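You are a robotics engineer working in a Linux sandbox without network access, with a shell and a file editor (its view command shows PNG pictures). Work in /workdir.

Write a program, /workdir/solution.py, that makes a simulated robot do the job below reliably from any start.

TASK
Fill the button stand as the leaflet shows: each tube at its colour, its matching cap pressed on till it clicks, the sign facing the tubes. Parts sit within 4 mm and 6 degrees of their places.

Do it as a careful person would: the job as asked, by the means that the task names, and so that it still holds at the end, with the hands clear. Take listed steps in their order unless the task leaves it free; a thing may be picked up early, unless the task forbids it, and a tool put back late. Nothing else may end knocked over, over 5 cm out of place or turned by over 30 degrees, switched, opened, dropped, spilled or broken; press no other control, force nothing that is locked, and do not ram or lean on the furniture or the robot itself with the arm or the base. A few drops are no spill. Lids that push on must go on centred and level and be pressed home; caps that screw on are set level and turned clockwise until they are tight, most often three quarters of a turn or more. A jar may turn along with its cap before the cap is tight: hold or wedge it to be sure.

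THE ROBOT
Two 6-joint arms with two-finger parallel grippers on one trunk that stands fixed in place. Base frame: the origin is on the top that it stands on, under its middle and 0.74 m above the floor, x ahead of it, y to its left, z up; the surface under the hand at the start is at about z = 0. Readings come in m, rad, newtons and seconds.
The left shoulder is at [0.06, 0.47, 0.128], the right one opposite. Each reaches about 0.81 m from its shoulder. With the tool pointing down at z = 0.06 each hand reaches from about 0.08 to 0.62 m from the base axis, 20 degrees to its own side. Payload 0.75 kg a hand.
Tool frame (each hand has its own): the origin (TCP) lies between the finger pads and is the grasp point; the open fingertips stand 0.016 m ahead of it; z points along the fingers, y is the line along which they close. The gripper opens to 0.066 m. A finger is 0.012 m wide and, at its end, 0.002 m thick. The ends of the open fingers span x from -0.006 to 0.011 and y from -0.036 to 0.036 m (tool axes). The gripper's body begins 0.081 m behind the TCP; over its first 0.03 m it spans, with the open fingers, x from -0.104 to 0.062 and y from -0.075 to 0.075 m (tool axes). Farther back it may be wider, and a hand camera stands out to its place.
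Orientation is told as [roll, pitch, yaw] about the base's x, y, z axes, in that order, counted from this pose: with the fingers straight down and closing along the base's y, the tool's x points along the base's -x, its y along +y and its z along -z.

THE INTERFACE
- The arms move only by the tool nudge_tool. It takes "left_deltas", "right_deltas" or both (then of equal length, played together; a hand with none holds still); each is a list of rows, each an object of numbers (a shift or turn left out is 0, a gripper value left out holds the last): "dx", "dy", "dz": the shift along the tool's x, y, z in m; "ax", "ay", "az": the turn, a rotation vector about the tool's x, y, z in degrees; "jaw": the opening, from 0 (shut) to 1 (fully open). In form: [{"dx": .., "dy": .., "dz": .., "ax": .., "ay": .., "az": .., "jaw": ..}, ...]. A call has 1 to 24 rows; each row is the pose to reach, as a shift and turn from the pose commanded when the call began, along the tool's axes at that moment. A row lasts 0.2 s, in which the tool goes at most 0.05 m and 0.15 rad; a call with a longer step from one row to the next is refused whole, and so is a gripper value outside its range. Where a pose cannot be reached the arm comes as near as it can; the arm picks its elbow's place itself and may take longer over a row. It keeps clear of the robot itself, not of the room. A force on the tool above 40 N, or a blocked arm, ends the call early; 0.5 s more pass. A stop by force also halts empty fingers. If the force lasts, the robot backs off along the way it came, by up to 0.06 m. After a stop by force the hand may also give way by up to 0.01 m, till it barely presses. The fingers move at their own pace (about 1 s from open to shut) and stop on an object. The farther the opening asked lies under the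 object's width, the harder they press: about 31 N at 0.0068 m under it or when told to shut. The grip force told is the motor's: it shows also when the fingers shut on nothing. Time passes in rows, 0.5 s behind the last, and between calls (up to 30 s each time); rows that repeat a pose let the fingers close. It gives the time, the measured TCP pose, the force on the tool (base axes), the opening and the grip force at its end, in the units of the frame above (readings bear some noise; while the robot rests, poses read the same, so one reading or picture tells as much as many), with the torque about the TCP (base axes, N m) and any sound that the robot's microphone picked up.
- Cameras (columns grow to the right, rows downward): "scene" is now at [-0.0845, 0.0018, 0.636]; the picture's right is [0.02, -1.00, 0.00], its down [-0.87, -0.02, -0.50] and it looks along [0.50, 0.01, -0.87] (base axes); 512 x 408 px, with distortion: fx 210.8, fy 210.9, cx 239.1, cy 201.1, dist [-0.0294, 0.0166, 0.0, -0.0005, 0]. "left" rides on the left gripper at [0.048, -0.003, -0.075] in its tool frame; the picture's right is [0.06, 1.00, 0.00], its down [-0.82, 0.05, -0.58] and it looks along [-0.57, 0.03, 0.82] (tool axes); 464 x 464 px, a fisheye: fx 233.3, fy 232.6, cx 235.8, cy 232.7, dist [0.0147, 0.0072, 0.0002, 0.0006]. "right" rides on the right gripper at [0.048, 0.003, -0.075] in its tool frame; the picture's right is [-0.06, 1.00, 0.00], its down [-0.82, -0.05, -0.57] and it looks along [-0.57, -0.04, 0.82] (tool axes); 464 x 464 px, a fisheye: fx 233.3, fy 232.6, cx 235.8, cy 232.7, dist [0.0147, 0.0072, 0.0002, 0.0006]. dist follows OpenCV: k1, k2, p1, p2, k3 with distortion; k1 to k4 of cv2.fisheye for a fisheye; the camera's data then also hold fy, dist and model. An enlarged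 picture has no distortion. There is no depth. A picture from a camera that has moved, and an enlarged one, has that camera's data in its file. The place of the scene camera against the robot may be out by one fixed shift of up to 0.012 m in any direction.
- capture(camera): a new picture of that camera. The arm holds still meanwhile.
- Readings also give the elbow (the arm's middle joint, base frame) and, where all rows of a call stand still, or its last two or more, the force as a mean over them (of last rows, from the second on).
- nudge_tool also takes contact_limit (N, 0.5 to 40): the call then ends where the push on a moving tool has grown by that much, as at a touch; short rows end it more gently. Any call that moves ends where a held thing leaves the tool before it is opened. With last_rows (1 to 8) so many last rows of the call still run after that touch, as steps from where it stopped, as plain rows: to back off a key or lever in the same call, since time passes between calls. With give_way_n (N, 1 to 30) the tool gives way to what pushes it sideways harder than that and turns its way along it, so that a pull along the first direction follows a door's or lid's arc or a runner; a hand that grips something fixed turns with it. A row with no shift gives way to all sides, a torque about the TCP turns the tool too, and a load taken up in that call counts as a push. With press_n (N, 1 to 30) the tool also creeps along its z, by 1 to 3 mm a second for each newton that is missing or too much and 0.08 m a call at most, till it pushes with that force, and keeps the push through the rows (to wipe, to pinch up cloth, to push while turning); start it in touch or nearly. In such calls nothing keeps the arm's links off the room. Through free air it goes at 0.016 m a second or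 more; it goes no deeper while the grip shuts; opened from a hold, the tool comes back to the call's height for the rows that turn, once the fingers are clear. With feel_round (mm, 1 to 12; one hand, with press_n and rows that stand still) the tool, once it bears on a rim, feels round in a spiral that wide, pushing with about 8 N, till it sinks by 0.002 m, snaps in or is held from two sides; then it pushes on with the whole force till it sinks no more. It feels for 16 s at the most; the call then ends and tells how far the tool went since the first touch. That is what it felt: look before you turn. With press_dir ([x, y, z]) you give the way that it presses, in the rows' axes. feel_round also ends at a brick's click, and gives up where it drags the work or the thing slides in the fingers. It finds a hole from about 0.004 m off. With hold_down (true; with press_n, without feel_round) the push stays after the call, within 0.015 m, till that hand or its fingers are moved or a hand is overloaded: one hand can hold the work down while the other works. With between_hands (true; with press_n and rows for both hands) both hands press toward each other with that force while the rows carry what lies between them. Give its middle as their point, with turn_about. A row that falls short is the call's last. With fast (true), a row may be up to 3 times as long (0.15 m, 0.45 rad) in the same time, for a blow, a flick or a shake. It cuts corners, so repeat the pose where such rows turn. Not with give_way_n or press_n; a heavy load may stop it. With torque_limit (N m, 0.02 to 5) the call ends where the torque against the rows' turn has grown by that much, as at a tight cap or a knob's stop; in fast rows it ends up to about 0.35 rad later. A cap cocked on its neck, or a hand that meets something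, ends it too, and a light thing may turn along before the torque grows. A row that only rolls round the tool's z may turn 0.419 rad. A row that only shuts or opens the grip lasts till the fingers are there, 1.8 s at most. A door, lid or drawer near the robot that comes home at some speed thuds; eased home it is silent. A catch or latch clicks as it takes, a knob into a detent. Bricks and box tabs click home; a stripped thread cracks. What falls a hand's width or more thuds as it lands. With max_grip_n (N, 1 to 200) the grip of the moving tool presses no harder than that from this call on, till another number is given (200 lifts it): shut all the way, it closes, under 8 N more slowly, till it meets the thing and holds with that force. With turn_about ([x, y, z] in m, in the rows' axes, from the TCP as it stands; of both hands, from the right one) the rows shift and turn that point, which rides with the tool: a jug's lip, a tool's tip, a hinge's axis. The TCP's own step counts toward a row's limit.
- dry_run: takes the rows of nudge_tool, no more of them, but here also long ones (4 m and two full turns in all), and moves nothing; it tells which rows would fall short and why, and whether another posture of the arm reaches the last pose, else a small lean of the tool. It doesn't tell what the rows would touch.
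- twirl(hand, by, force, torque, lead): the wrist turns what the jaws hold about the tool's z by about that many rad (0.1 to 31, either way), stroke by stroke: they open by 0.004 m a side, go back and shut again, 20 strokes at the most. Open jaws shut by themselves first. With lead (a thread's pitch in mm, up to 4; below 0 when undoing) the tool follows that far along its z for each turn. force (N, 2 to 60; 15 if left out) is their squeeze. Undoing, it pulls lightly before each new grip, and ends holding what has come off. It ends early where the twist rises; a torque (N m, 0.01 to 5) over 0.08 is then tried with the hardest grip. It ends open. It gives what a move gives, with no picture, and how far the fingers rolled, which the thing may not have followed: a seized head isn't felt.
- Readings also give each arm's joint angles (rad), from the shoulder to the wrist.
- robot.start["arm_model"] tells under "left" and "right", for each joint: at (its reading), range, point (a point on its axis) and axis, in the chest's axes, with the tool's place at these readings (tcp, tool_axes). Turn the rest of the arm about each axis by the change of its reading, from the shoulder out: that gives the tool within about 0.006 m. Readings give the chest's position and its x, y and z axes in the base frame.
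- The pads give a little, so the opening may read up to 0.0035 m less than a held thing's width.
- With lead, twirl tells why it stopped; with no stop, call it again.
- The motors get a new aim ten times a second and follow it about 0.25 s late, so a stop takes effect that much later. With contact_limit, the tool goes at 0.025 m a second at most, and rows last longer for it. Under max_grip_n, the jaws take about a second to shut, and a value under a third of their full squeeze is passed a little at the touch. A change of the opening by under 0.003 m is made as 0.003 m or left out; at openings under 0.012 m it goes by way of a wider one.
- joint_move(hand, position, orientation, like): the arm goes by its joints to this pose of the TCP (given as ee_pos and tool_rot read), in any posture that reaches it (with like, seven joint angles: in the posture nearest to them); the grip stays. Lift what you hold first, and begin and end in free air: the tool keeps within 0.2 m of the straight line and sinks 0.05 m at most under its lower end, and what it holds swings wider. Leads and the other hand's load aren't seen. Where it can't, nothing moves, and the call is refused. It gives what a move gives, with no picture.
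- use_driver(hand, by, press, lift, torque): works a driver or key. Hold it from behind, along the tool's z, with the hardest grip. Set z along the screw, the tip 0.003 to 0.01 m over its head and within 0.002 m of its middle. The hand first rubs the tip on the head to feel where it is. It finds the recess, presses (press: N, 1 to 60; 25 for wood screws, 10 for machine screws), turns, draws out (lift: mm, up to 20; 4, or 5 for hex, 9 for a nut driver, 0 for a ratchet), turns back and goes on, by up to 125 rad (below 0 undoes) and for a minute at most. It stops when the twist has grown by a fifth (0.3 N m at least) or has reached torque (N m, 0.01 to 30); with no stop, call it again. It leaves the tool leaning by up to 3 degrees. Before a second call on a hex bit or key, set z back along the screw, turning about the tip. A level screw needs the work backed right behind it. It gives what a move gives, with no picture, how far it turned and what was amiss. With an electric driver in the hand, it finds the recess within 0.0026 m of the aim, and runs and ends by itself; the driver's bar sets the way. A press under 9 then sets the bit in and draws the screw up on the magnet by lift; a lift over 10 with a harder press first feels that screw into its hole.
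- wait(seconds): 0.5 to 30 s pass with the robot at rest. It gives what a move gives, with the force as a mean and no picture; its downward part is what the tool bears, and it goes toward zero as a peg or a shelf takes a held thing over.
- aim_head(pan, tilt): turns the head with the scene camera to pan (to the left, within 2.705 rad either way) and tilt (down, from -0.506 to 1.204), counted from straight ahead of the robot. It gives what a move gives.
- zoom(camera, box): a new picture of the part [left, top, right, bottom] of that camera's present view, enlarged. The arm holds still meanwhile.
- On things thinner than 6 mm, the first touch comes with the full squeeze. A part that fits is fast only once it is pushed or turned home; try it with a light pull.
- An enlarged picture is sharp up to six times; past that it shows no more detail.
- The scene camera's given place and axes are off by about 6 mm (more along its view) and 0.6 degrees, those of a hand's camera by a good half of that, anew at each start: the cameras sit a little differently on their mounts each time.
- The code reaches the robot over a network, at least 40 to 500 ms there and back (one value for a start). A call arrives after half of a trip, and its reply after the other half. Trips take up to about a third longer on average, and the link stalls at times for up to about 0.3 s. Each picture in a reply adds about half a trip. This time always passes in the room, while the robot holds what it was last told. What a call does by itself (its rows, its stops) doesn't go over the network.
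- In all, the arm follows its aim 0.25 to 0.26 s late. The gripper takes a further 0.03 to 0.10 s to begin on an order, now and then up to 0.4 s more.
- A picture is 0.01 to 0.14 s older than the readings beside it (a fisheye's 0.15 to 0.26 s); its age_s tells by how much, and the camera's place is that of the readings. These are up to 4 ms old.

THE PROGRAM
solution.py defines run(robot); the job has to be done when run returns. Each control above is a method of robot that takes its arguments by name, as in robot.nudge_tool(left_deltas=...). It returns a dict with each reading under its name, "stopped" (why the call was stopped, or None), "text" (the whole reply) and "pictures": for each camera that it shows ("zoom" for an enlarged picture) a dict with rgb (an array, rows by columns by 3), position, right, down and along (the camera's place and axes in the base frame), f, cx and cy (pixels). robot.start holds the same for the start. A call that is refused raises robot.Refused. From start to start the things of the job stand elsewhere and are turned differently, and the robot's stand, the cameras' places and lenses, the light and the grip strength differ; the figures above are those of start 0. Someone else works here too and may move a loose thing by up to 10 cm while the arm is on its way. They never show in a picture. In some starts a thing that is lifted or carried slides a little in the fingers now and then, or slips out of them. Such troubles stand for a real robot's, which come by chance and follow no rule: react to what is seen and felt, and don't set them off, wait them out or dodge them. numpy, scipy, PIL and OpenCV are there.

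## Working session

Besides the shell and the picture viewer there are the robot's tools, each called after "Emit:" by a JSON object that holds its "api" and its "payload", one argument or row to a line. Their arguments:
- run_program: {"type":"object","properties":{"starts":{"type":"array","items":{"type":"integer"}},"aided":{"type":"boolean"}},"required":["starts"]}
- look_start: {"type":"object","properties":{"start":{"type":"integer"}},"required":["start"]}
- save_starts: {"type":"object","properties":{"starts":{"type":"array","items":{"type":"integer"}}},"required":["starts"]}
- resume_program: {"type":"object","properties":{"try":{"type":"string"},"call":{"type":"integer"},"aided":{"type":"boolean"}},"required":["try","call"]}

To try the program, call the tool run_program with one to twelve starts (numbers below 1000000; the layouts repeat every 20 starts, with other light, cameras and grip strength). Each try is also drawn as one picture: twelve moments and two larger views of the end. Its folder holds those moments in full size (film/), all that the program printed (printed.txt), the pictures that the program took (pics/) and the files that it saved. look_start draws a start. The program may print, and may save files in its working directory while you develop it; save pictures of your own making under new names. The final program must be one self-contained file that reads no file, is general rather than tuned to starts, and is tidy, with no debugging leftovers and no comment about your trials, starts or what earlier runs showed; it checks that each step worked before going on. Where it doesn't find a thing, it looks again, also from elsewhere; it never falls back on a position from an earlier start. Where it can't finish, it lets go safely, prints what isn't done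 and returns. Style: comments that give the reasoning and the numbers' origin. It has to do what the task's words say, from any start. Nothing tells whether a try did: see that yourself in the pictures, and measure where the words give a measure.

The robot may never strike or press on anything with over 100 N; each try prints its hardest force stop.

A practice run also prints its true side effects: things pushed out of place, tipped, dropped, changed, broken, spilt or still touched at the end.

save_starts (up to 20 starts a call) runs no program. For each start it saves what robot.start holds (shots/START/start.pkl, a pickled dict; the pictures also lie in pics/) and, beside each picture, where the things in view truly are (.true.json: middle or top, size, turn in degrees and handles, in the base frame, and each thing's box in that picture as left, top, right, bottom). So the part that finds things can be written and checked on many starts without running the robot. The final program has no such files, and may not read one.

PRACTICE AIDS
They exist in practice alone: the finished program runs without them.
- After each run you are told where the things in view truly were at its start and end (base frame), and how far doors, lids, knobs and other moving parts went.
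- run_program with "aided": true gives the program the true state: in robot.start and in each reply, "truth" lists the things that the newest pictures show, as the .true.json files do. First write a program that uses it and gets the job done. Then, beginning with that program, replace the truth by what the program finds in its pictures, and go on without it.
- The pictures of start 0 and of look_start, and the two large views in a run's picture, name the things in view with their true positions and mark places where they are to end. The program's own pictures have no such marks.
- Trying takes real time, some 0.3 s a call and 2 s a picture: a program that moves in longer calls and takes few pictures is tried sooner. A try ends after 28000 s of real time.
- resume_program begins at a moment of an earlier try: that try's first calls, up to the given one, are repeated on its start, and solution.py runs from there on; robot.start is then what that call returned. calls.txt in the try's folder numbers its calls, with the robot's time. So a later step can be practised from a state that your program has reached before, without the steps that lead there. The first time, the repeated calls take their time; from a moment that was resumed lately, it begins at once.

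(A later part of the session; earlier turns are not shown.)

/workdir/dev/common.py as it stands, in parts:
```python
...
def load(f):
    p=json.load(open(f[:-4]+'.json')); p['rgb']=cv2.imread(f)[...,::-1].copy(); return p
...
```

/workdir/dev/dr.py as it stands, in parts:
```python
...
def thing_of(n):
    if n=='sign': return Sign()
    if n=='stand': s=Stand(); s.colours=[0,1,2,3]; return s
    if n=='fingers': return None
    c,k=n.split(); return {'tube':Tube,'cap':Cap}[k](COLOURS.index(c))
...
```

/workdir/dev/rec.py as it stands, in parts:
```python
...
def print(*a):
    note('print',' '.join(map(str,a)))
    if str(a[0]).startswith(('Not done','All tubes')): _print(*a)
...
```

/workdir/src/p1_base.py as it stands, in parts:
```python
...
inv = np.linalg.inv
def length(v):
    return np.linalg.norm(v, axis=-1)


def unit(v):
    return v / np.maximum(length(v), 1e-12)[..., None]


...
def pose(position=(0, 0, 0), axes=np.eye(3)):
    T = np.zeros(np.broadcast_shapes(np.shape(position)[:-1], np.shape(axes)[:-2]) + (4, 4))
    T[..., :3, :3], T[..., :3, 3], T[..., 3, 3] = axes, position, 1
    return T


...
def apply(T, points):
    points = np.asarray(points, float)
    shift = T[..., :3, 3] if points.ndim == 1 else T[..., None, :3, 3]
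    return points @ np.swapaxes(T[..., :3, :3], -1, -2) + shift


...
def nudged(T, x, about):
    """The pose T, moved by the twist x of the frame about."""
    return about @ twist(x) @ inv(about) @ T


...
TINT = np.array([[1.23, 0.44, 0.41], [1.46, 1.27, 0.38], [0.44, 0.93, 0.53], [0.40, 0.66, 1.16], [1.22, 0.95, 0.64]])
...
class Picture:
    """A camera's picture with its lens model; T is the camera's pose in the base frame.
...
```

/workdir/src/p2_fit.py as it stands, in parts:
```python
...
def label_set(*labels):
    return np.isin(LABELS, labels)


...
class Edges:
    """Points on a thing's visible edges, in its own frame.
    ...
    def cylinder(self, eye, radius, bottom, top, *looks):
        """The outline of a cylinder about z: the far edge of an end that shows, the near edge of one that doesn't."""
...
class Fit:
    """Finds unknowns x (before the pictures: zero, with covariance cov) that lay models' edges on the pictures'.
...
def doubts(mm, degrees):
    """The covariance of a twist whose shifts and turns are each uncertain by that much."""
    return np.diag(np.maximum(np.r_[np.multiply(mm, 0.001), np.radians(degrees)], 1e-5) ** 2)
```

```bash
cd /workdir/dev; cat > cb1.py <<'E'
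from dr import *
from multiprocessing import Pool
L=pickle.load(open('caps.pkl','rb'))
def button(self,eye):
    e=Edges(); colour=label_set(self.colour)
    e.cylinder(eye,self.BUTTON,self.BODY,self.TOP,TINT[self.colour]-1.3,colour,~colour); return e
def one(o):
    pic=Picture(load(o['file'])); pic.T=o['cam']; cap=thing_of(o['thing'])
    T=o['T']; about=pose(apply(T,cap.pivot),T[:3,:3]); E=inv(pic.T)
    place=lambda x:E@nudged(T,x,about)
    cov=doubts([5,5,5],[.3,.3,.1])
    fb=Fit([(pic,lambda eye:button(cap,eye),place)],cov,np.zeros(6),(8,6,4,2.5,2))
    fa=Fit([(pic,cap.edges,place)],cov,fb.x,(2,2))
    return np.r_[o['share'],fb.share,fa.share,fb.x[:3]*1e3,fa.x[:3]*1e3,length(fb.x[:3])*1e3,length(fa.x[:3])*1e3, (about[:3,:3]@fb.x[:3])@unit(pic.T[:3,3]-about[:3,3])*1e3]
R=np.array(Pool(2).map(one,L,20)); pickle.dump(R,open('cb1.pkl','wb'))
for w in ('grasp','sight','check'):
    m=np.array([o['where'].endswith(w) for o in L]); r=R[m]; g=r[:,0]>(.7 if w!='sight' else .55)
    print(w,'good',g.sum(),'button share',np.percentile(r[g,1],[1,10,50]).round(2),'dist',np.percentile(r[g,9],[50,90,99]).round(1),'toward eye',np.percentile(r[g,11],[1,10,50,90,99]).round(1),'all',np.percentile(r[g,10],[50,90,99]).round(1))
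    for o,x in zip([o for o,k in zip(L,m) if k],r):
        if x[10]>1.5 or x[1]<.5: print('   ',o['run'][:3]+o['run'][9:],o['n'],o['thing'][:3],x[:3].round(2),x[9:].round(1))
E
time python3 cb1.py
```

```text
grasp good 362 button share [0.7  0.79 0.96] dist [2.4 3.9 5. ] toward eye [-4.9 -3.9 -2.3 -0.1  0.3] all [0.2 2.8 3.9]
    0171 80 red [0.04 0.   0.04] [0.  0.8 0. ]
    0171 237 red [0.56 0.88 0.67] [ 5.   3.6 -4.9]
    0171 264 gre [0.74 0.88 0.74] [ 3.8  3.3 -3.8]
    01712 609 blu [0.74 0.73 0.68] [ 3.5  3.  -3.5]
    01715 305 gre [0.75 0.69 0.63] [ 3.7  2.9 -3.7]
    01715 379 blu [0.76 1.   0.77] [ 4.6  2.9 -4.6]
    01715 381 blu [0.74 1.   0.73] [ 4.5  3.9 -4.5]
    01715 384 blu [0.58 0.85 0.6 ] [ 4.4  4.2 -4.4]
    0177 676 blu [0.72 0.83 0.81] [ 2.7  1.5 -2.7]
    0177 678 blu [0.66 0.83 0.72] [ 3.4  2.4 -3.4]
    01810 255 yel [0.75 0.92 0.68] [ 3.5  2.8 -3.5]
    01810 361 blu [0.75 0.85 0.66] [ 3.   2.7 -3. ]
    01812 363 yel [0.69 0.85 0.69] [ 2.4  2.1 -2.3]
    01812 459 blu [0.71 0.73 0.67] [ 3.3  2.8 -3.3]
    01814 239 yel [0.77 0.81 0.67] [ 2.9  2.5 -2.9]
    01814 345 red [0.71 0.79 0.62] [ 2.8  2.1 -2.7]
    01816 499 blu [0.77 0.96 0.73] [ 2.9  1.7 -2.9]
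    01816 509 blu [0.78 0.98 0.75] [ 3.2  2.1 -3.2]
    01816 512 blu [0.73 0.88 0.67] [ 3.8  2.3 -3.8]
    01816 514 blu [0.56 0.67 0.66] [ 4.3  3.6 -4.2]
    01818 344 blu [0.74 0.96 0.77] [ 3.6  2.1 -3.6]
    01818 346 blu [0.66 0.9  0.57] [ 4.6  3.2 -4.5]
    0187 313 red [0.72 0.77 0.72] [ 3.2  2.  -3.1]
    0187 395 blu [0.82 1.   0.82] [ 3.7  1.9 -3.7]
    0187 402 blu [0.73 0.94 0.67] [ 4.   2.9 -4. ]
    01916 267 blu [0.75 0.94 0.66] [ 3.5  3.4 -3.5]
    01916 373 gre [0.69 0.94 0.68] [ 2.7  2.7 -2.7]
    01917 245 yel [0.11 0.   0.11] [0. 0. 0.]
    01917 258 yel [0.76 0.94 0.68] [ 3.4  3.3 -3.3]
    01917 360 red [0.71 0.96 0.81] [ 4.3  3.5 -4.3]
    01918 408 blu [0.74 0.81 0.6 ] [ 2.9  2.6 -2.9]
    0193 287 yel [0.75 0.94 0.74] [ 2.3  1.6 -2.3]
    0193 401 blu [0.63 0.56 0.5 ] [ 4.6  3.6 -4.5]
    021100 202 red [0.73 0.98 0.75] [ 2.8  2.3 -2.8]
    021100 271 gre [0.73 0.85 0.66] [ 3.4  2.9 -3.4]
    021100 304 blu [0.65 0.88 0.64] [ 6.4  6.4 -6.4]
    021101 176 red [0.65 0.94 0.72] [ 4.8  4.  -4.8]
    021101 204 yel [0.76 0.83 0.75] [ 4.3  3.6 -4.3]
    021101 226 gre [0.75 0.81 0.79] [ 3.3  1.9 -3.3]
    021101 231 gre [0.78 0.92 0.72] [ 3.8  2.9 -3.8]
    021101 272 blu [0.71 0.73 0.62] [ 4.3  3.5 -4.2]
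    021102 164 red [0.73 0.77 0.67] [ 2.9  2.1 -2.8]
    021102 197 yel [0.74 0.92 0.67] [ 3.8  3.4 -3.7]
    021102 227 gre [0.74 0.77 0.57] [ 3.3  2.8 -3.3]
    021102 257 blu [0.69 0.92 0.66] [ 3.1  2.9 -3. ]
    021103 160 red [0.78 0.98 0.75] [ 3.6  2.9 -3.6]
    021103 193 yel [0.73 1.   0.7 ] [ 4.1  3.1 -4. ]
    021103 251 blu [0.1  0.   0.09] [0.  0.8 0. ]
    021103 265 blu [0.53 0.79 0.52] [ 4.   2.8 -4. ]
    021103 289 blu [0.71 1.   0.69] [ 4.9  3.5 -4.9]
    021103 292 blu [0.66 1.   0.74] [ 3.5  2.5 -3.5]
    021103 295 blu [0.51 0.54 0.42] [ 5.2  2.6 -5.2]
    021104 220 red [0.78 0.96 0.73] [ 2.8  2.3 -2.8]
    021104 247 yel [0.09 0.   0.09] [0.  0.3 0. ]
    021104 260 yel [0.74 0.98 0.73] [ 2.4  1.9 -2.4]
    021104 288 gre [0.73 0.71 0.61] [ 4.7  3.9 -4.7]
    021104 313 blu [0.75 0.94 0.84] [ 3.3  1.6 -3.3]
    021104 318 blu [0.64 0.85 0.6 ] [ 4.3  3.6 -4.3]
    021105 194 yel [0.73 0.79 0.7 ] [ 5.   4.9 -4.9]
    021105 220 gre [0.72 0.75 0.72] [ 3.5  1.8 -3.5]
    021105 224 gre [0.55 0.75 0.51] [ 4.4  3.5 -4.4]
    021105 252 blu [0.73 0.79 0.73] [ 4.5  1.6 -4.5]
    021105 256 blu [0.67 0.79 0.7 ] [ 4.   2.6 -4. ]
    021105 258 blu [0.67 0.79 0.69] [ 4.4  3.4 -4.4]
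    021105 260 blu [0.62 0.75 0.56] [ 5.3  4.9 -5.3]
    021107 170 red [0.79 0.94 0.75] [ 3.6  3.4 -3.5]
    021107 199 yel [0.72 0.83 0.7 ] [ 2.7  2.3 -2.7]
    021107 229 gre [0.62 0.42 0.42] [ 2.7  2.  -2.7]
    021107 257 blu [0.11 0.   0.12] [0.  1.3 0. ]
    021107 270 blu [0.65 0.9  0.67] [ 4.6  4.  -4.6]
    021109 166 red [0.78 0.83 0.66] [ 3.5  2.4 -3.4]
    021109 197 yel [0.74 0.98 0.71] [ 3.1  2.7 -3.1]
    021109 223 gre [0.62 0.83 0.59] [ 4.8  3.9 -4.8]
    021109 247 blu [0.81 1.   0.67] [ 4.1  2.5 -4. ]
    021109 250 blu [0.83 0.98 0.69] [ 4.4  2.6 -4.3]
    021109 252 blu [0.65 0.85 0.67] [ 5.7  5.6 -5.7]
    021110 219 red [0.8  1.   0.75] [ 3.9  2.2 -3.8]
    021110 224 red [0.76 0.96 0.74] [ 4.6  4.5 -4.6]
    021110 253 yel [0.77 0.77 0.67] [ 3.6  2.8 -3.6]
    021110 280 gre [0.75 0.81 0.68] [ 2.9  2.  -2.9]
    021110 307 blu [0.7  0.88 0.63] [ 3.1  2.6 -3. ]
    02119 224 red [0.59 0.92 0.58] [ 4.4  3.1 -4.3]
    02119 281 gre [0.77 0.83 0.6 ] [ 2.9  2.4 -2.9]
    02119 311 blu [0.69 0.92 0.71] [ 2.7  2.  -2.7]
    025120 196 red [0.68 0.96 0.71] [ 3.5  3.1 -3.5]
    025120 250 gre [0.05 0.   0.05] [0.  1.1 0. ]
    025120 263 gre [0.54 0.77 0.6 ] [ 4.1  3.6 -4. ]
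    025120 288 blu [0.75 1.   0.71] [ 5.2  4.2 -5.2]
    025120 291 blu [0.75 0.98 0.74] [ 4.8  3.8 -4.8]
    025120 293 blu [0.55 0.71 0.58] [ 6.1  4.4 -6.1]
    025121 158 red [0.75 0.9  0.84] [ 4.4  2.1 -4.4]
    025121 163 red [0.62 0.92 0.63] [ 5.2  4.  -5.2]
    025121 190 yel [0.77 0.92 0.64] [ 4.1  3.6 -4.1]
    025121 229 gre [0.76 0.94 0.73] [ 4.   3.3 -4. ]
    025121 262 blu [0.72 0.73 0.65] [ 4.7  3.6 -4.6]
    025122 153 red [0.74 0.79 0.64] [ 2.8  2.2 -2.8]
    025122 191 yel [0.71 0.96 0.69] [ 2.7  2.6 -2.7]
    025122 248 blu [0.77 0.77 0.63] [ 3.9  3.3 -3.9]
    025123 168 red [0.75 0.94 0.74] [ 3.7  2.9 -3.7]
    025123 196 yel [0.07 0.   0.07] [0.  0.6 0. ]
    025123 205 yel [0.72 0.96 0.79] [ 3.3  2.  -3.2]
    025123 208 yel [0.49 0.9  0.87] [ 9.6  8.2 -9.5]
    025123 210 yel [0.48 0.88 0.85] [ 10.4   8.5 -10.3]
    025123 213 yel [0.46 0.92 0.73] [ 11.3  10.6 -11.2]
    025123 284 yel [0.55 0.92 0.89] [ 11.5   9.1 -11.4]
    025123 293 yel [0.64 0.9  0.58] [ 3.2  2.4 -3.2]
    025123 325 gre [0.68 0.48 0.67] [0.4 0.  0.4]
    025123 357 blu [0.56 1.   0.86] [ 10.2   7.4 -10.1]
    025123 359 blu [0.45 0.98 0.81] [ 10.1   6.6 -10. ]
    025123 362 blu [0.4  0.79 0.54] [ 13.1  11.9 -13. ]
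    025123 426 blu [0.66 1.   0.72] [ 5.2  3.9 -5.1]
    025123 433 blu [0.57 0.9  0.74] [ 5.2  3.9 -5.2]
    025124 232 red [0.75 0.96 0.71] [ 2.9  2.4 -2.9]
    025124 263 yel [0.67 0.98 0.67] [ 2.9  2.8 -2.9]
    025124 290 gre [0.75 0.83 0.62] [ 4.4  3.5 -4.3]
    025124 292 gre [0.66 0.62 0.57] [ 5.   4.8 -5. ]
    025124 319 blu [0.06 0.   0.06] [0.  0.4 0. ]
    025124 332 blu [0.64 0.85 0.7 ] [ 5.2  3.6 -5.1]
    025125 174 red [0.75 0.96 0.73] [ 3.1  2.4 -3.1]
    025125 204 yel [0.56 0.79 0.58] [ 3.6  2.6 -3.6]
    025125 226 gre [0.73 0.77 0.79] [ 3.7  1.7 -3.7]
    025125 231 gre [0.63 0.52 0.55] [ 3.   1.7 -3. ]
    025125 254 blu [0.76 1.   0.74] [ 5.2  3.3 -5.2]
    025125 257 blu [0.77 1.   0.72] [ 5.3  3.9 -5.3]
    025125 259 blu [0.65 0.85 0.66] [ 6.1  5.4 -6.1]
    025126 243 red [0.12 0.   0.19] [0.  1.1 0. ]
    025126 254 red [0.78 1.   0.81] [ 3.8  2.3 -3.8]
    025126 256 red [0.76 0.96 0.65] [ 4.6  3.4 -4.6]
    025126 314 gre [0.8  1.   0.92] [ 5.   1.7 -5. ]
    025126 316 gre [0.77 0.67 0.58] [ 4.4  3.8 -4.4]
    025127 179 red [0.75 0.96 0.71] [ 3.9  4.  -3.9]
    025127 208 yel [0.75 0.83 0.65] [ 3.2  2.1 -3.2]
    025127 238 gre [0.52 0.9  0.82] [ 13.1   9.6 -13. ]
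    025127 242 gre [0.5  1.   0.84] [ 12.3   9.2 -12.2]
    025127 245 gre [0.48 0.77 0.77] [ 12.6   9.6 -12.5]
    025127 353 blu [0.69 0.79 0.75] [ 4.8  3.4 -4.8]
    025128 173 red [0.75 0.81 0.69] [ 3.4  2.7 -3.4]
    025128 196 yel [0.04 0.   0.04] [0.  0.1 0. ]
    025128 209 yel [0.76 0.85 0.63] [ 3.9  3.1 -3.9]
    025128 240 gre [0.75 0.79 0.58] [ 2.6  1.6 -2.6]
    025128 268 blu [0.66 0.77 0.62] [ 3.8  3.7 -3.8]
    025129 162 red [0.74 0.81 0.67] [ 2.7  2.  -2.7]
    025129 192 yel [0.75 0.98 0.72] [ 3.   2.8 -2.9]
    025129 221 gre [0.72 0.88 0.7 ] [ 4.5  3.7 -4.5]
    025129 252 blu [0.67 0.9  0.67] [ 4.8  3.8 -4.8]
sight good 245 button share [0.35 0.54 0.81] dist [3.7 5.  5.9] toward eye [-5.8 -4.9 -3.7 -2.5 -0.5] all [3.  4.1 5. ]
    0171 242 red [0.69 0.92 0.52] [ 4.7  4.5 -4.6]
    0171 245 red [0.66 0.94 0.57] [ 5.2  4.2 -5.2]
    0171 269 gre [0.62 0.38 0.31] [ 5.8  4.  -5.7]
    0171 272 gre [0.6  0.38 0.36] [ 5.2  3.4 -5.2]
    01712 614 blu [0.68 0.94 0.71] [ 3.3  2.5 -3.3]
    01712 616 blu [0.71 0.94 0.7 ] [ 2.9  2.2 -2.8]
    01715 328 gre [0.58 0.42 0.4 ] [ 4.4  3.2 -4.4]
    01715 332 gre [0.47 0.29 0.35] [ 4.6  3.3 -4.6]
    01715 389 blu [0.68 0.75 0.54] [ 5.2  4.2 -5.2]
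    01715 392 blu [0.69 0.81 0.6 ] [ 5.2  4.7 -5.1]
    01715 396 blu [0.68 0.81 0.61] [ 5.   4.3 -5. ]
    0177 683 blu [0.7  0.9  0.67] [ 4.1  3.2 -4.1]
    0177 688 blu [0.65 0.92 0.72] [ 4.3  3.3 -4.2]
    01810 260 yel [0.71 0.88 0.72] [ 4.   3.3 -3.9]
    01810 265 yel [0.71 0.94 0.7 ] [ 3.7  3.2 -3.6]
    01810 366 blu [0.73 0.75 0.63] [ 2.9  2.2 -2.8]
    01810 369 blu [0.72 0.79 0.63] [ 3.   2.5 -2.9]
    01812 368 yel [0.75 0.85 0.68] [ 2.9  2.2 -2.9]
    01812 373 yel [0.75 0.88 0.65] [ 2.8  2.2 -2.8]
    01812 464 blu [0.75 0.94 0.7 ] [ 3.6  2.7 -3.6]
    01812 469 blu [0.7  0.94 0.71] [ 3.6  2.7 -3.6]
    01812 472 blu [0.73 0.94 0.69] [ 3.8  2.9 -3.7]
    01814 244 yel [0.76 0.94 0.68] [ 3.1  2.4 -3.1]
    01814 247 yel [0.71 0.92 0.72] [ 3.3  3.  -3.3]
    01814 249 yel [0.72 0.9  0.69] [ 3.5  2.9 -3.5]
    01814 350 red [0.75 0.92 0.73] [ 2.8  2.  -2.8]
    01814 354 red [0.75 0.96 0.71] [ 3.3  3.  -3.3]
    01816 519 blu [0.66 0.65 0.5 ] [ 3.7  3.3 -3.6]
    01816 522 blu [0.71 0.67 0.52] [ 3.8  3.4 -3.8]
    01818 351 blu [0.63 0.62 0.45] [ 3.9  3.1 -3.9]
    01818 356 blu [0.61 0.62 0.47] [ 4.3  3.5 -4.2]
    01818 360 blu [0.57 0.56 0.44] [ 4.3  3.4 -4.2]
    0187 318 red [0.78 0.83 0.7 ] [ 4.   3.3 -4. ]
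    0187 323 red [0.74 0.88 0.71] [ 4.1  3.4 -4. ]
    0187 328 red [0.72 0.88 0.69] [ 4.   3.3 -3.9]
    0187 333 red [0.75 0.81 0.66] [ 4.2  3.3 -4.1]
    0187 335 red [0.74 0.79 0.65] [ 4.3  3.4 -4.2]
    0187 407 blu [0.64 0.77 0.61] [ 4.   2.8 -3.9]
    0187 412 blu [0.63 0.88 0.63] [ 3.8  2.9 -3.8]
    0187 415 blu [0.61 0.88 0.67] [ 3.9  3.1 -3.9]
    01916 272 blu [0.72 0.77 0.63] [ 3.3  2.4 -3.3]
    01916 276 blu [0.71 0.77 0.68] [ 3.4  2.6 -3.4]
    01917 263 yel [0.74 0.83 0.67] [ 3.2  2.8 -3.2]
    01917 267 yel [0.71 0.83 0.67] [ 3.5  3.2 -3.5]
    01917 365 red [0.67 0.98 0.68] [ 4.1  3.5 -4.1]
    01917 368 red [0.7  0.96 0.71] [ 3.6  3.4 -3.6]
    01918 285 gre [0.63 0.54 0.52] [ 4.1  3.2 -4. ]
    01918 288 gre [0.54 0.52 0.57] [ 4.3  3.7 -4.2]
    01918 413 blu [0.75 0.98 0.75] [ 2.8  2.6 -2.8]
    01918 416 blu [0.76 0.98 0.72] [ 2.9  2.5 -2.9]
    0193 292 yel [0.7  0.96 0.75] [ 3.5  2.5 -3.4]
    0193 297 yel [0.7  0.96 0.75] [ 3.6  2.7 -3.5]
    0193 300 yel [0.65 0.96 0.75] [ 3.7  2.8 -3.7]
    0193 406 blu [0.64 0.6  0.51] [ 5.3  4.4 -5.2]
    0193 411 blu [0.63 0.48 0.49] [ 4.7  3.9 -4.6]
    0193 414 blu [0.65 0.48 0.49] [ 4.7  3.9 -4.7]
    021100 207 red [0.74 0.94 0.68] [ 3.   2.6 -3. ]
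    021100 211 red [0.73 0.98 0.71] [ 3.3  2.9 -3.3]
    021100 215 red [0.74 0.98 0.71] [ 3.1  2.6 -3. ]
    021100 243 yel [0.72 1.   0.76] [ 3.2  2.6 -3.1]
    021100 247 yel [0.74 1.   0.74] [ 3.1  2.7 -3. ]
    021100 251 yel [0.73 1.   0.72] [ 3.1  2.7 -3.1]
    021100 276 gre [0.64 0.54 0.59] [ 4.7  3.4 -4.7]
    021100 279 gre [0.58 0.62 0.57] [ 5.   3.9 -4.9]
    021100 282 gre [0.67 0.65 0.57] [ 5.1  4.  -5.1]
    021100 309 blu [0.66 0.6  0.45] [ 4.9  3.8 -4.8]
    021100 312 blu [0.67 0.75 0.5 ] [ 6.   4.8 -6. ]
    021100 315 blu [0.7  0.69 0.51] [ 6.1  5.1 -6.1]
    021101 181 red [0.67 0.88 0.61] [ 4.   3.6 -4. ]
    021101 184 red [0.59 0.83 0.56] [ 4.  3. -4.]
    021101 209 yel [0.74 0.92 0.7 ] [ 4.3  3.4 -4.3]
    021101 212 yel [0.67 0.9  0.68] [ 4.5  3.7 -4.5]
    021101 236 gre [0.57 0.35 0.42] [ 3.7  1.1 -3.6]
    021101 241 gre [0.54 0.29 0.27] [ 7.2  6.5 -7.1]
    021101 246 gre [0.56 0.29 0.56] [ 1.9  0.  -1.9]
    021101 249 gre [0.58 0.31 0.58] [ 1.  0. -1.]
    021101 277 blu [0.7  0.73 0.56] [ 4.7  3.5 -4.7]
    021101 282 blu [0.65 0.71 0.58] [ 5.   3.3 -5. ]
    021101 287 blu [0.65 0.73 0.56] [ 4.8  3.1 -4.8]
    021102 169 red [0.68 0.75 0.69] [ 3.4  2.9 -3.4]
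    021102 172 red [0.62 0.75 0.72] [ 3.1  2.7 -3.1]
    021102 176 red [0.62 0.79 0.75] [ 3.1  2.6 -3.1]
    021102 202 yel [0.68 0.79 0.69] [ 3.   2.8 -3. ]
    021102 205 yel [0.65 0.79 0.66] [ 3.6  3.3 -3.6]
    021102 232 gre [0.61 0.54 0.58] [ 3.7  2.9 -3.7]
    021102 235 gre [0.54 0.5  0.52] [ 4.2  4.  -4.2]
    021102 237 gre [0.58 0.5  0.52] [ 3.8  3.6 -3.8]
    021102 262 blu [0.69 0.88 0.71] [ 3.5  2.7 -3.4]
    021102 265 blu [0.67 0.79 0.68] [ 3.5  2.7 -3.5]
    021103 165 red [0.75 0.81 0.62] [ 3.4  2.4 -3.4]
    021103 169 red [0.74 0.79 0.62] [ 3.5  2.1 -3.5]
    021103 171 red [0.67 0.79 0.64] [ 3.6  2.6 -3.5]
    021103 198 yel [0.65 0.98 0.66] [ 4.   3.5 -3.9]
    021103 201 yel [0.64 0.98 0.63] [ 4.4  3.8 -4.4]
    021103 225 gre [0.61 0.35 0.61] [ 1.4  0.  -1.4]
    021103 230 gre [0.6  0.44 0.62] [ 0.9  0.  -0.9]
    021103 235 gre [0.58 0.42 0.61] [ 1.2  0.2 -1.2]
    021103 237 gre [0.56 0.4  0.61] [ 1.1  0.3 -1.1]
    021103 270 blu [0.56 0.6  0.45] [ 5.   4.7 -5. ]
    021103 273 blu [0.6  0.69 0.5 ] [ 6.   4.5 -6. ]
    021104 225 red [0.72 0.79 0.66] [ 2.4  2.  -2.3]
    021104 230 red [0.76 0.79 0.63] [ 2.5  2.1 -2.5]
    021104 233 red [0.76 0.79 0.63] [ 2.5  2.2 -2.5]
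    021104 293 gre [0.66 0.71 0.63] [ 2.1  1.8 -2.1]
    021104 298 gre [0.68 0.77 0.58] [ 2.3  2.  -2.2]
    021104 323 blu [0.66 0.83 0.55] [ 4.2  3.5 -4.2]
    021104 326 blu [0.66 0.85 0.58] [ 4.4  3.4 -4.4]
    021105 168 red [0.71 0.79 0.62] [ 3.3  2.1 -3.3]
    021105 171 red [0.71 0.79 0.62] [ 3.1  1.8 -3.1]
    021105 174 red [0.71 0.75 0.59] [ 3.5  2.4 -3.5]
    021105 199 yel [0.71 0.83 0.57] [ 4.4  4.2 -4.4]
    021105 202 yel [0.66 0.69 0.51] [ 3.5  1.9 -3.4]
    021105 229 gre [0.58 0.44 0.4 ] [ 4.5  3.4 -4.5]
    021105 232 gre [0.57 0.56 0.5 ] [ 5.6  4.9 -5.6]
    021105 237 gre [0.58 0.48 0.44] [ 5.3  4.7 -5.3]
    021105 265 blu [0.62 0.77 0.53] [ 5.   4.1 -5. ]
    021105 268 blu [0.65 0.81 0.57] [ 5.7  4.8 -5.6]
    021105 270 blu [0.64 0.79 0.48] [ 5.4  4.1 -5.3]
    021107 175 red [0.76 0.94 0.69] [ 3.7  3.4 -3.6]
    021107 178 red [0.77 0.88 0.68] [ 3.9  3.8 -3.9]
    021107 180 red [0.81 0.92 0.69] [ 3.8  3.5 -3.7]
    021107 204 yel [0.72 0.98 0.76] [ 3.3  2.6 -3.2]
    021107 206 yel [0.69 0.98 0.75] [ 3.3  2.6 -3.3]
    021107 210 yel [0.73 0.96 0.74] [ 3.3  2.7 -3.3]
    021107 234 gre [0.71 0.79 0.65] [ 3.4  2.9 -3.3]
    021107 239 gre [0.7  0.77 0.58] [ 3.4  2.8 -3.4]
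    021107 241 gre [0.65 0.77 0.59] [ 3.7  3.2 -3.7]
    021107 275 blu [0.65 0.81 0.58] [ 4.   3.1 -4. ]
    021107 280 blu [0.64 0.81 0.62] [ 4.2  3.1 -4.2]
    021107 282 blu [0.58 0.81 0.61] [ 4.5  3.4 -4.4]
    021109 171 red [0.69 0.88 0.67] [ 2.2  1.8 -2.2]
    021109 202 yel [0.72 0.81 0.68] [ 3.2  2.7 -3.2]
    021109 204 yel [0.67 0.81 0.67] [ 3.5  2.8 -3.4]
    021109 228 gre [0.53 0.25 0.52] [0.2 0.  0.2]
    021109 231 gre [0.52 0.21 0.22] [ 4.6  4.1 -4.4]
    021109 257 blu [0.63 0.75 0.59] [ 3.1  2.2 -3.1]
    021109 262 blu [0.58 0.67 0.58] [ 3.   2.4 -3. ]
    021109 264 blu [0.66 0.62 0.6 ] [ 3.3  2.3 -3.3]
    021109 268 blu [0.64 0.54 0.49] [ 4.2  3.8 -4.2]
    021109 271 blu [0.6  0.58 0.41] [ 5.7  4.4 -5.6]
    021110 229 red [0.66 0.9  0.58] [ 4.1  2.9 -4.1]
    021110 232 red [0.68 0.83 0.61] [ 4.2  3.1 -4.1]
    021110 258 yel [0.71 0.94 0.71] [ 4.   3.3 -4. ]
    021110 261 yel [0.71 0.94 0.72] [ 4.1  3.4 -4.1]
    021110 285 gre [0.58 0.48 0.54] [ 3.4  2.8 -3.4]
    021110 288 gre [0.56 0.42 0.55] [ 3.5  3.3 -3.5]
    021110 312 blu [0.75 0.94 0.76] [ 3.5  3.  -3.4]
    021110 315 blu [0.71 0.96 0.72] [ 3.6  3.3 -3.5]
    02119 229 red [0.63 0.81 0.53] [ 4.1  3.5 -4. ]
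    02119 233 red [0.59 0.88 0.56] [ 4.4  3.5 -4.4]
    02119 258 yel [0.75 0.96 0.74] [ 2.8  1.8 -2.8]
    02119 261 yel [0.72 1.   0.72] [ 3.2  2.6 -3.2]
    02119 316 blu [0.68 0.79 0.61] [ 3.  2. -3.]
    02119 319 blu [0.64 0.79 0.59] [ 3.1  2.1 -3. ]
    025120 201 red [0.74 0.98 0.73] [ 3.7  2.9 -3.6]
    025120 204 red [0.72 0.94 0.68] [ 3.9  3.  -3.9]
    025120 206 red [0.74 0.96 0.68] [ 4.2  3.5 -4.1]
    025120 230 yel [0.75 0.98 0.69] [ 3.7  2.9 -3.7]
    025120 233 yel [0.71 0.98 0.7 ] [ 4.4  3.4 -4.3]
    025120 268 gre [0.58 0.5  0.47] [ 3.9  3.  -3.9]
    025120 273 gre [0.55 0.58 0.43] [ 5.4  4.8 -5.3]
    025120 298 blu [0.58 0.48 0.33] [ 5.2  4.4 -5.2]
    025120 303 blu [0.58 0.48 0.41] [ 5.1  4.2 -5. ]
    025121 168 red [0.68 0.81 0.6 ] [ 4.5  3.8 -4.5]
    025121 171 red [0.68 0.85 0.66] [ 4.4  3.5 -4.3]
    025121 195 yel [0.68 0.81 0.61] [ 4.4  3.5 -4.3]
    025121 200 yel [0.66 0.81 0.62] [ 4.9  3.8 -4.8]
    025121 202 yel [0.68 0.81 0.62] [ 4.8  3.9 -4.7]
    025121 234 gre [0.58 0.46 0.58] [ 0.8  0.  -0.8]
    025121 238 gre [0.54 0.38 0.49] [ 0.4  0.  -0.4]
    025121 267 blu [0.71 0.73 0.5 ] [ 4.6  3.9 -4.6]
    025121 272 blu [0.67 0.73 0.54] [ 4.6  3.4 -4.6]
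    025121 275 blu [0.65 0.73 0.52] [ 5.   3.8 -4.9]
    025122 158 red [0.69 0.75 0.68] [ 3.9  2.8 -3.9]
    025122 161 red [0.7  0.73 0.65] [ 3.8  2.8 -3.8]
    025122 166 red [0.67 0.75 0.68] [ 3.6  2.5 -3.5]
    025122 169 red [0.7  0.73 0.63] [ 3.7  2.8 -3.6]
    025122 196 yel [0.67 0.77 0.61] [ 3.3  2.3 -3.3]
    025122 200 yel [0.64 0.77 0.58] [ 4.   2.7 -3.9]
    025122 253 blu [0.71 0.92 0.71] [ 3.9  3.1 -3.9]
    025122 256 blu [0.65 0.92 0.68] [ 4.1  3.3 -4.1]
    025122 259 blu [0.71 0.92 0.71] [ 3.9  3.2 -3.9]
    025123 173 red [0.74 0.79 0.56] [ 3.8  3.  -3.7]
    025123 178 red [0.73 0.77 0.54] [ 3.9  3.4 -3.9]
    025123 181 red [0.73 0.79 0.56] [ 4.2  3.4 -4.2]
    025123 218 yel [0.32 0.98 0.65] [ 13.2  12.5 -13.1]
    025123 223 yel [0.41 0.98 0.63] [ 16.2  15.7 -16.1]
    025123 227 yel [0.37 0.98 0.69] [ 17.7  17.  -17.6]
    025123 230 yel [0.33 1.   0.65] [ 18.4  17.8 -18.2]
    025123 234 yel [0.25 0.56 0.62] [ 11.5  11.7 -11.4]
    025123 239 yel [0.42 0.6  0.56] [ 12.4  10.1 -12.3]
    025123 242 yel [0.35 0.6  0.56] [ 13.3  10.5 -13.2]
    025123 246 yel [0.32 0.54 0.45] [ 14.9  11.8 -14.8]
    025123 250 yel [0.37 0.56 0.58] [ 10.4  10.5 -10.3]
    025123 252 yel [0.42 0.52 0.54] [10.   9.5 -9.9]
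    025123 254 yel [0.39 0.56 0.62] [ 9.   9.2 -9. ]
    025123 256 yel [0.33 0.56 0.58] [ 13.8  10.5 -13.7]
    025123 298 yel [0.66 0.94 0.59] [ 4.1  3.1 -4.1]
    025123 303 yel [0.66 0.94 0.58] [ 4.4  3.4 -4.4]
    025123 330 gre [0.47 0.27 0.46] [0.9 0.4 0.5]
    025123 335 gre [0.47 0.31 0.48] [1.  0.8 0.8]
    025123 338 gre [0.47 0.35 0.45] [ 0.6  0.4 -0.3]
    025123 367 blu [0.36 0.75 0.53] [ 13.5  13.  -13.3]
    025123 372 blu [0.33 0.69 0.58] [ 15.3  14.1 -15.1]
    025123 375 blu [0.32 0.69 0.44] [ 17.7  17.9 -17.5]
    025123 380 blu [0.29 0.56 0.39] [ 18.1  17.7 -17.8]
    025123 385 blu [0.26 0.21 0.25] [ 3.   3.3 -3. ]
    025123 389 blu [0.27 0.15 0.29] [ 1.5  1.4 -0.6]
    025123 394 blu [0.25 0.17 0.26] [ 1.8  1.4 -0.7]
    025123 438 blu [0.61 0.67 0.5 ] [ 4.8  4.3 -4.8]
    025123 443 blu [0.65 0.62 0.58] [ 4.9  3.7 -4.9]
    025124 237 red [0.75 0.85 0.69] [ 3.2  3.  -3.2]
    025124 241 red [0.71 0.81 0.63] [ 3.3  2.9 -3.3]
    025124 243 red [0.75 0.83 0.65] [ 3.3  2.9 -3.3]
    025124 268 yel [0.75 0.98 0.74] [ 2.6  2.2 -2.6]
    025124 273 yel [0.68 1.   0.73] [ 2.8  2.3 -2.8]
    025124 297 gre [0.72 0.71 0.65] [ 3.7  3.6 -3.7]
    025124 302 gre [0.67 0.85 0.69] [ 4.7  4.  -4.6]
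    025124 304 gre [0.65 0.75 0.69] [ 4.7  4.1 -4.6]
    025124 337 blu [0.62 0.83 0.58] [ 4.3  3.5 -4.3]
    025124 340 blu [0.65 0.88 0.65] [ 4.6  3.4 -4.5]
    025125 179 red [0.73 0.81 0.63] [ 2.9  2.1 -2.9]
    025125 182 red [0.73 0.83 0.69] [ 2.9  1.6 -2.8]
    025125 209 yel [0.65 0.96 0.67] [ 4.   3.3 -4. ]
    025125 236 gre [0.63 0.35 0.62] [ 0.3  0.  -0.3]
    025125 239 gre [0.54 0.31 0.58] [ 0.5  0.3 -0.5]
    025125 264 blu [0.66 0.65 0.52] [ 5.   4.4 -5. ]
    025125 269 blu [0.63 0.73 0.53] [ 5.7  5.1 -5.6]
    025125 272 blu [0.65 0.69 0.53] [ 5.4  5.  -5.4]
    025126 261 red [0.72 0.98 0.63] [ 4.5  3.7 -4.5]
    025126 266 red [0.69 0.98 0.61] [ 4.5  4.  -4.5]
    025126 268 red [0.64 0.98 0.62] [ 4.5  3.9 -4.4]
    025126 297 yel [0.74 0.77 0.6 ] [ 4.   1.8 -3.9]
    025126 346 blu [0.77 0.77 0.62] [ 3.2  1.7 -3.2]
    025126 351 blu [0.76 0.75 0.62] [ 3.8  2.7 -3.8]
    025126 354 blu [0.73 0.79 0.63] [ 4.2  2.6 -4.1]
    025127 184 red [0.75 0.96 0.69] [ 4.   3.4 -4. ]
    025127 189 red [0.69 0.96 0.7 ] [ 4.3  3.8 -4.3]
    025127 213 yel [0.75 0.96 0.74] [ 3.7  3.2 -3.7]
    025127 216 yel [0.72 0.98 0.75] [ 3.6  2.8 -3.6]
    025127 220 yel [0.72 0.98 0.74] [ 3.5  2.9 -3.5]
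    025127 250 gre [0.42 0.62 0.67] [ 15.4  13.9 -15.3]
    025127 254 gre [0.36 0.38 0.35] [ 5.2  4.6 -5.1]
    025127 257 gre [0.28 0.33 0.25] [ 4.5  4.  -4.3]
    025127 262 gre [0.34 0.31 0.28] [ 4.   3.9 -3.7]
    025127 264 gre [0.35 0.33 0.42] [ 3.5  2.  -3.4]
    025127 269 gre [0.32 0.27 0.29] [1.3 0.1 1.3]
    025127 274 gre [0.39 0.31 0.3 ] [1.4 1.6 1.3]
    025127 279 gre [0.26 0.27 0.25] [1.2 1.  1.2]
    025127 281 gre [0.32 0.29 0.26] [0.9 1.4 0.9]
    025127 283 gre [0.31 0.27 0.25] [0.9 1.1 0.8]
    025127 287 gre [0.26 0.21 0.2 ] [1.5 1.7 0.5]
    025127 292 gre [0.31 0.23 0.27] [0.9 0.3 0.7]
    025127 297 gre [0.32 0.23 0.33] [1.  0.8 0.8]
    025127 334 gre [0.64 0.77 0.59] [ 4.6  3.7 -4.6]
    025127 337 gre [0.6  0.75 0.55] [ 4.7  4.  -4.7]
    025127 358 blu [0.73 0.96 0.68] [ 4.6  3.8 -4.6]
    025127 360 blu [0.71 0.96 0.71] [ 4.9  4.3 -4.8]
    025127 363 blu [0.71 0.96 0.75] [ 4.8  4.2 -4.8]
    025128 178 red [0.74 0.79 0.62] [ 3.3  2.5 -3.3]
    025128 182 red [0.72 0.77 0.61] [ 3.4  2.7 -3.3]
    025128 214 yel [0.69 0.92 0.65] [ 3.2  2.6 -3.2]
    025128 217 yel [0.65 0.94 0.72] [ 3.6  3.4 -3.5]
    025128 219 yel [0.68 0.92 0.72] [ 3.4  3.  -3.4]
    025128 245 gre [0.68 0.71 0.58] [ 3.3  2.6 -3.3]
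    025128 273 blu [0.74 0.75 0.67] [ 3.8  2.8 -3.8]
    025128 278 blu [0.7  0.71 0.59] [ 3.7  2.7 -3.7]
    025129 167 red [0.75 0.77 0.64] [ 2.7  1.6 -2.7]
    025129 170 red [0.68 0.81 0.61] [ 2.8  1.7 -2.7]
    025129 172 red [0.75 0.77 0.62] [ 2.8  2.1 -2.7]
    025129 197 yel [0.71 0.79 0.58] [ 3.1  2.7 -3.1]
    025129 200 yel [0.75 0.83 0.65] [ 3.3  2.5 -3.2]
    025129 226 gre [0.55 0.33 0.38] [ 5.1  2.5 -5.1]
    025129 230 gre [0.49 0.46 0.3 ] [ 6.5  5.9 -6.5]
    025129 257 blu [0.68 0.54 0.49] [ 3.4  1.7 -3.4]
    025129 261 blu [0.58 0.65 0.51] [ 4.2  3.8 -4.1]
check good 102 button share [0.77 0.79 0.96] dist [3.  4.  5.1] toward eye [-5.1 -3.9 -3.  -1.8 -1.4] all [0.2 1.8 3.9]
    0171 251 red [0.75 1.   0.6 ] [ 5.1  3.9 -5.1]
    01715 402 blu [0.8  1.   0.72] [ 4.2  3.6 -4.2]
    0177 696 blu [0.8  1.   0.86] [ 3.8  1.8 -3.7]
    0193 420 blu [0.77 1.   0.64] [ 4.5  3.4 -4.5]
    021100 321 blu [0.75 1.   0.7 ] [ 3.8  2.6 -3.8]
    021101 190 red [0.81 1.   0.75] [ 3.8  2.3 -3.8]
    021101 256 gre [0.74 0.75 0.75] [ 3.5  1.7 -3.5]
    021103 207 yel [0.79 1.   0.68] [ 5.3  3.4 -5.3]
    021103 302 blu [0.69 1.   0.63] [ 5.8  5.1 -5.8]
    021105 278 blu [0.65 0.98 0.64] [ 3.6  2.6 -3.6]
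    021110 240 red [0.78 1.   0.74] [ 4.   2.8 -4. ]
    025123 311 yel [0.77 1.   0.75] [ 4.4  2.4 -4.4]
    025123 451 blu [0.72 1.   0.64] [ 4.8  3.9 -4.8]
    025125 278 blu [0.75 1.   0.67] [ 4.4  3.1 -4.3]
    025126 274 red [0.79 1.   0.8 ] [ 3.6  1.8 -3.6]
real	0m26.107s
user	0m48.061s
sys	0m2.720s
```

```bash
cd /workdir/dev; cat > cb2.py <<'E'
from dr import *
from multiprocessing import Pool
L=[o for o in pickle.load(open('caps.pkl','rb')) if o['share']>(.7 if not o['where'].endswith('sight') else .55)][::2]
P=[(12.5,16,19.4,0),(12.5,16,19.4,1),(12.2,16,19.4,1),(12.2,16.7,18.7,1),(12.4,17,18,1),(12.4,17.5,17.6,1),(12.3,17.5,18.5,1)]
def button(self,eye,p):
    e=Edges(); colour=label_set(self.colour,*[BOARD]*(p[3] and self.colour==GREEN))
    e.cylinder(eye,p[0]/1e3,p[1]/1e3,p[2]/1e3,TINT[self.colour]-1.3,colour,~colour); return e
def one(o):
    pic=Picture(load(o['file'])); pic.T=o['cam']; cap=thing_of(o['thing'])
    T=o['T']; about=pose(apply(T,cap.pivot),T[:3,:3]); E=inv(pic.T)
    place=lambda x:E@nudged(T,x,about)
    cov=doubts([5,5,5],[.3,.3,.1]); r=[]
    for p in P:
        fb=Fit([(pic,lambda eye:button(cap,eye,p),place)],cov,np.zeros(6),(6,4,2.5,2))
        d=(E[:3,:3]@about[:3,:3]@fb.x[:3])*1e3; u=unit(apply(E,about[:3,3]))
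        r.append([fb.share,d@u,d@np.cross(u,X),cap.colour])
    return r
R=np.array(Pool(2).map(one,L,20))
for k,p in enumerate(P):
    s=f'{p} '
    for w in ('grasp','sight','check'):
        r=R[[o['where'].endswith(w) for o in L],k]
        s+=f"| {w} sh{np.percentile(r[:,0],[5,50]).round(2)} d{r[:,1].mean():.1f}±{r[:,1].std():.1f} v{r[:,2].mean():.2f} "
    print(s,[round(R[R[:,k,3]==c,k,1].mean(),1) for c in range(4)])
E
time python3 cb2.py
```

```text
(12.5, 16, 19.4, 0) | grasp sh[0.75 0.96] d2.2±1.4 v0.16 | sight sh[0.44 0.79] d3.7±1.0 v0.45 | check sh[0.77 0.9 ] d3.0±0.8 v0.22  [np.float64(2.9), np.float64(2.5), np.float64(2.6), np.float64(3.0)]
(12.5, 16, 19.4, 1) | grasp sh[0.75 0.96] d2.2±1.3 v0.16 | sight sh[0.56 0.83] d3.6±1.0 v0.46 | check sh[0.77 0.9 ] d3.0±0.8 v0.22  [np.float64(2.9), np.float64(2.5), np.float64(2.6), np.float64(3.0)]
(12.2, 16, 19.4, 1) | grasp sh[0.75 0.96] d-0.4±1.5 v0.17 | sight sh[0.52 0.81] d1.7±1.0 v0.47 | check sh[0.77 0.9 ] d0.4±0.8 v0.24  [np.float64(0.6), np.float64(0.1), np.float64(0.2), np.float64(0.7)]
(12.2, 16.7, 18.7, 1) | grasp sh[0.79 0.98] d-2.7±0.7 v0.24 | sight sh[0.58 0.88] d-1.6±0.4 v0.59 | check sh[0.77 0.9 ] d-2.3±0.6 v0.34  [np.float64(-2.3), np.float64(-2.4), np.float64(-2.2), np.float64(-2.2)]
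(12.4, 17, 18, 1) | grasp sh[0.78 0.96] d-2.6±0.6 v0.38 | sight sh[0.54 0.88] d-2.3±0.6 v0.84 | check sh[0.77 0.9 ] d-2.4±0.6 v0.52  [np.float64(-2.6), np.float64(-2.7), np.float64(-2.3), np.float64(-2.4)]
(12.4, 17.5, 17.6, 1) | grasp sh[0.7  0.94] d-3.8±1.0 v0.44 | sight sh[0.5  0.71] d-3.5±1.3 v0.99 | check sh[0.69 0.92] d-3.7±0.7 v0.61  [np.float64(-3.9), np.float64(-4.0), np.float64(-3.3), np.float64(-3.5)]
(12.3, 17.5, 18.5, 1) | grasp sh[0.78 0.96] d-3.1±0.7 v0.16 | sight sh[0.54 0.88] d-2.7±0.6 v0.48 | check sh[0.77 0.9 ] d-2.9±0.6 v0.25  [np.float64(-3.0), np.float64(-3.1), np.float64(-2.7), np.float64(-2.9)]
real	0m21.190s
user	0m40.409s
sys	0m1.242s
```

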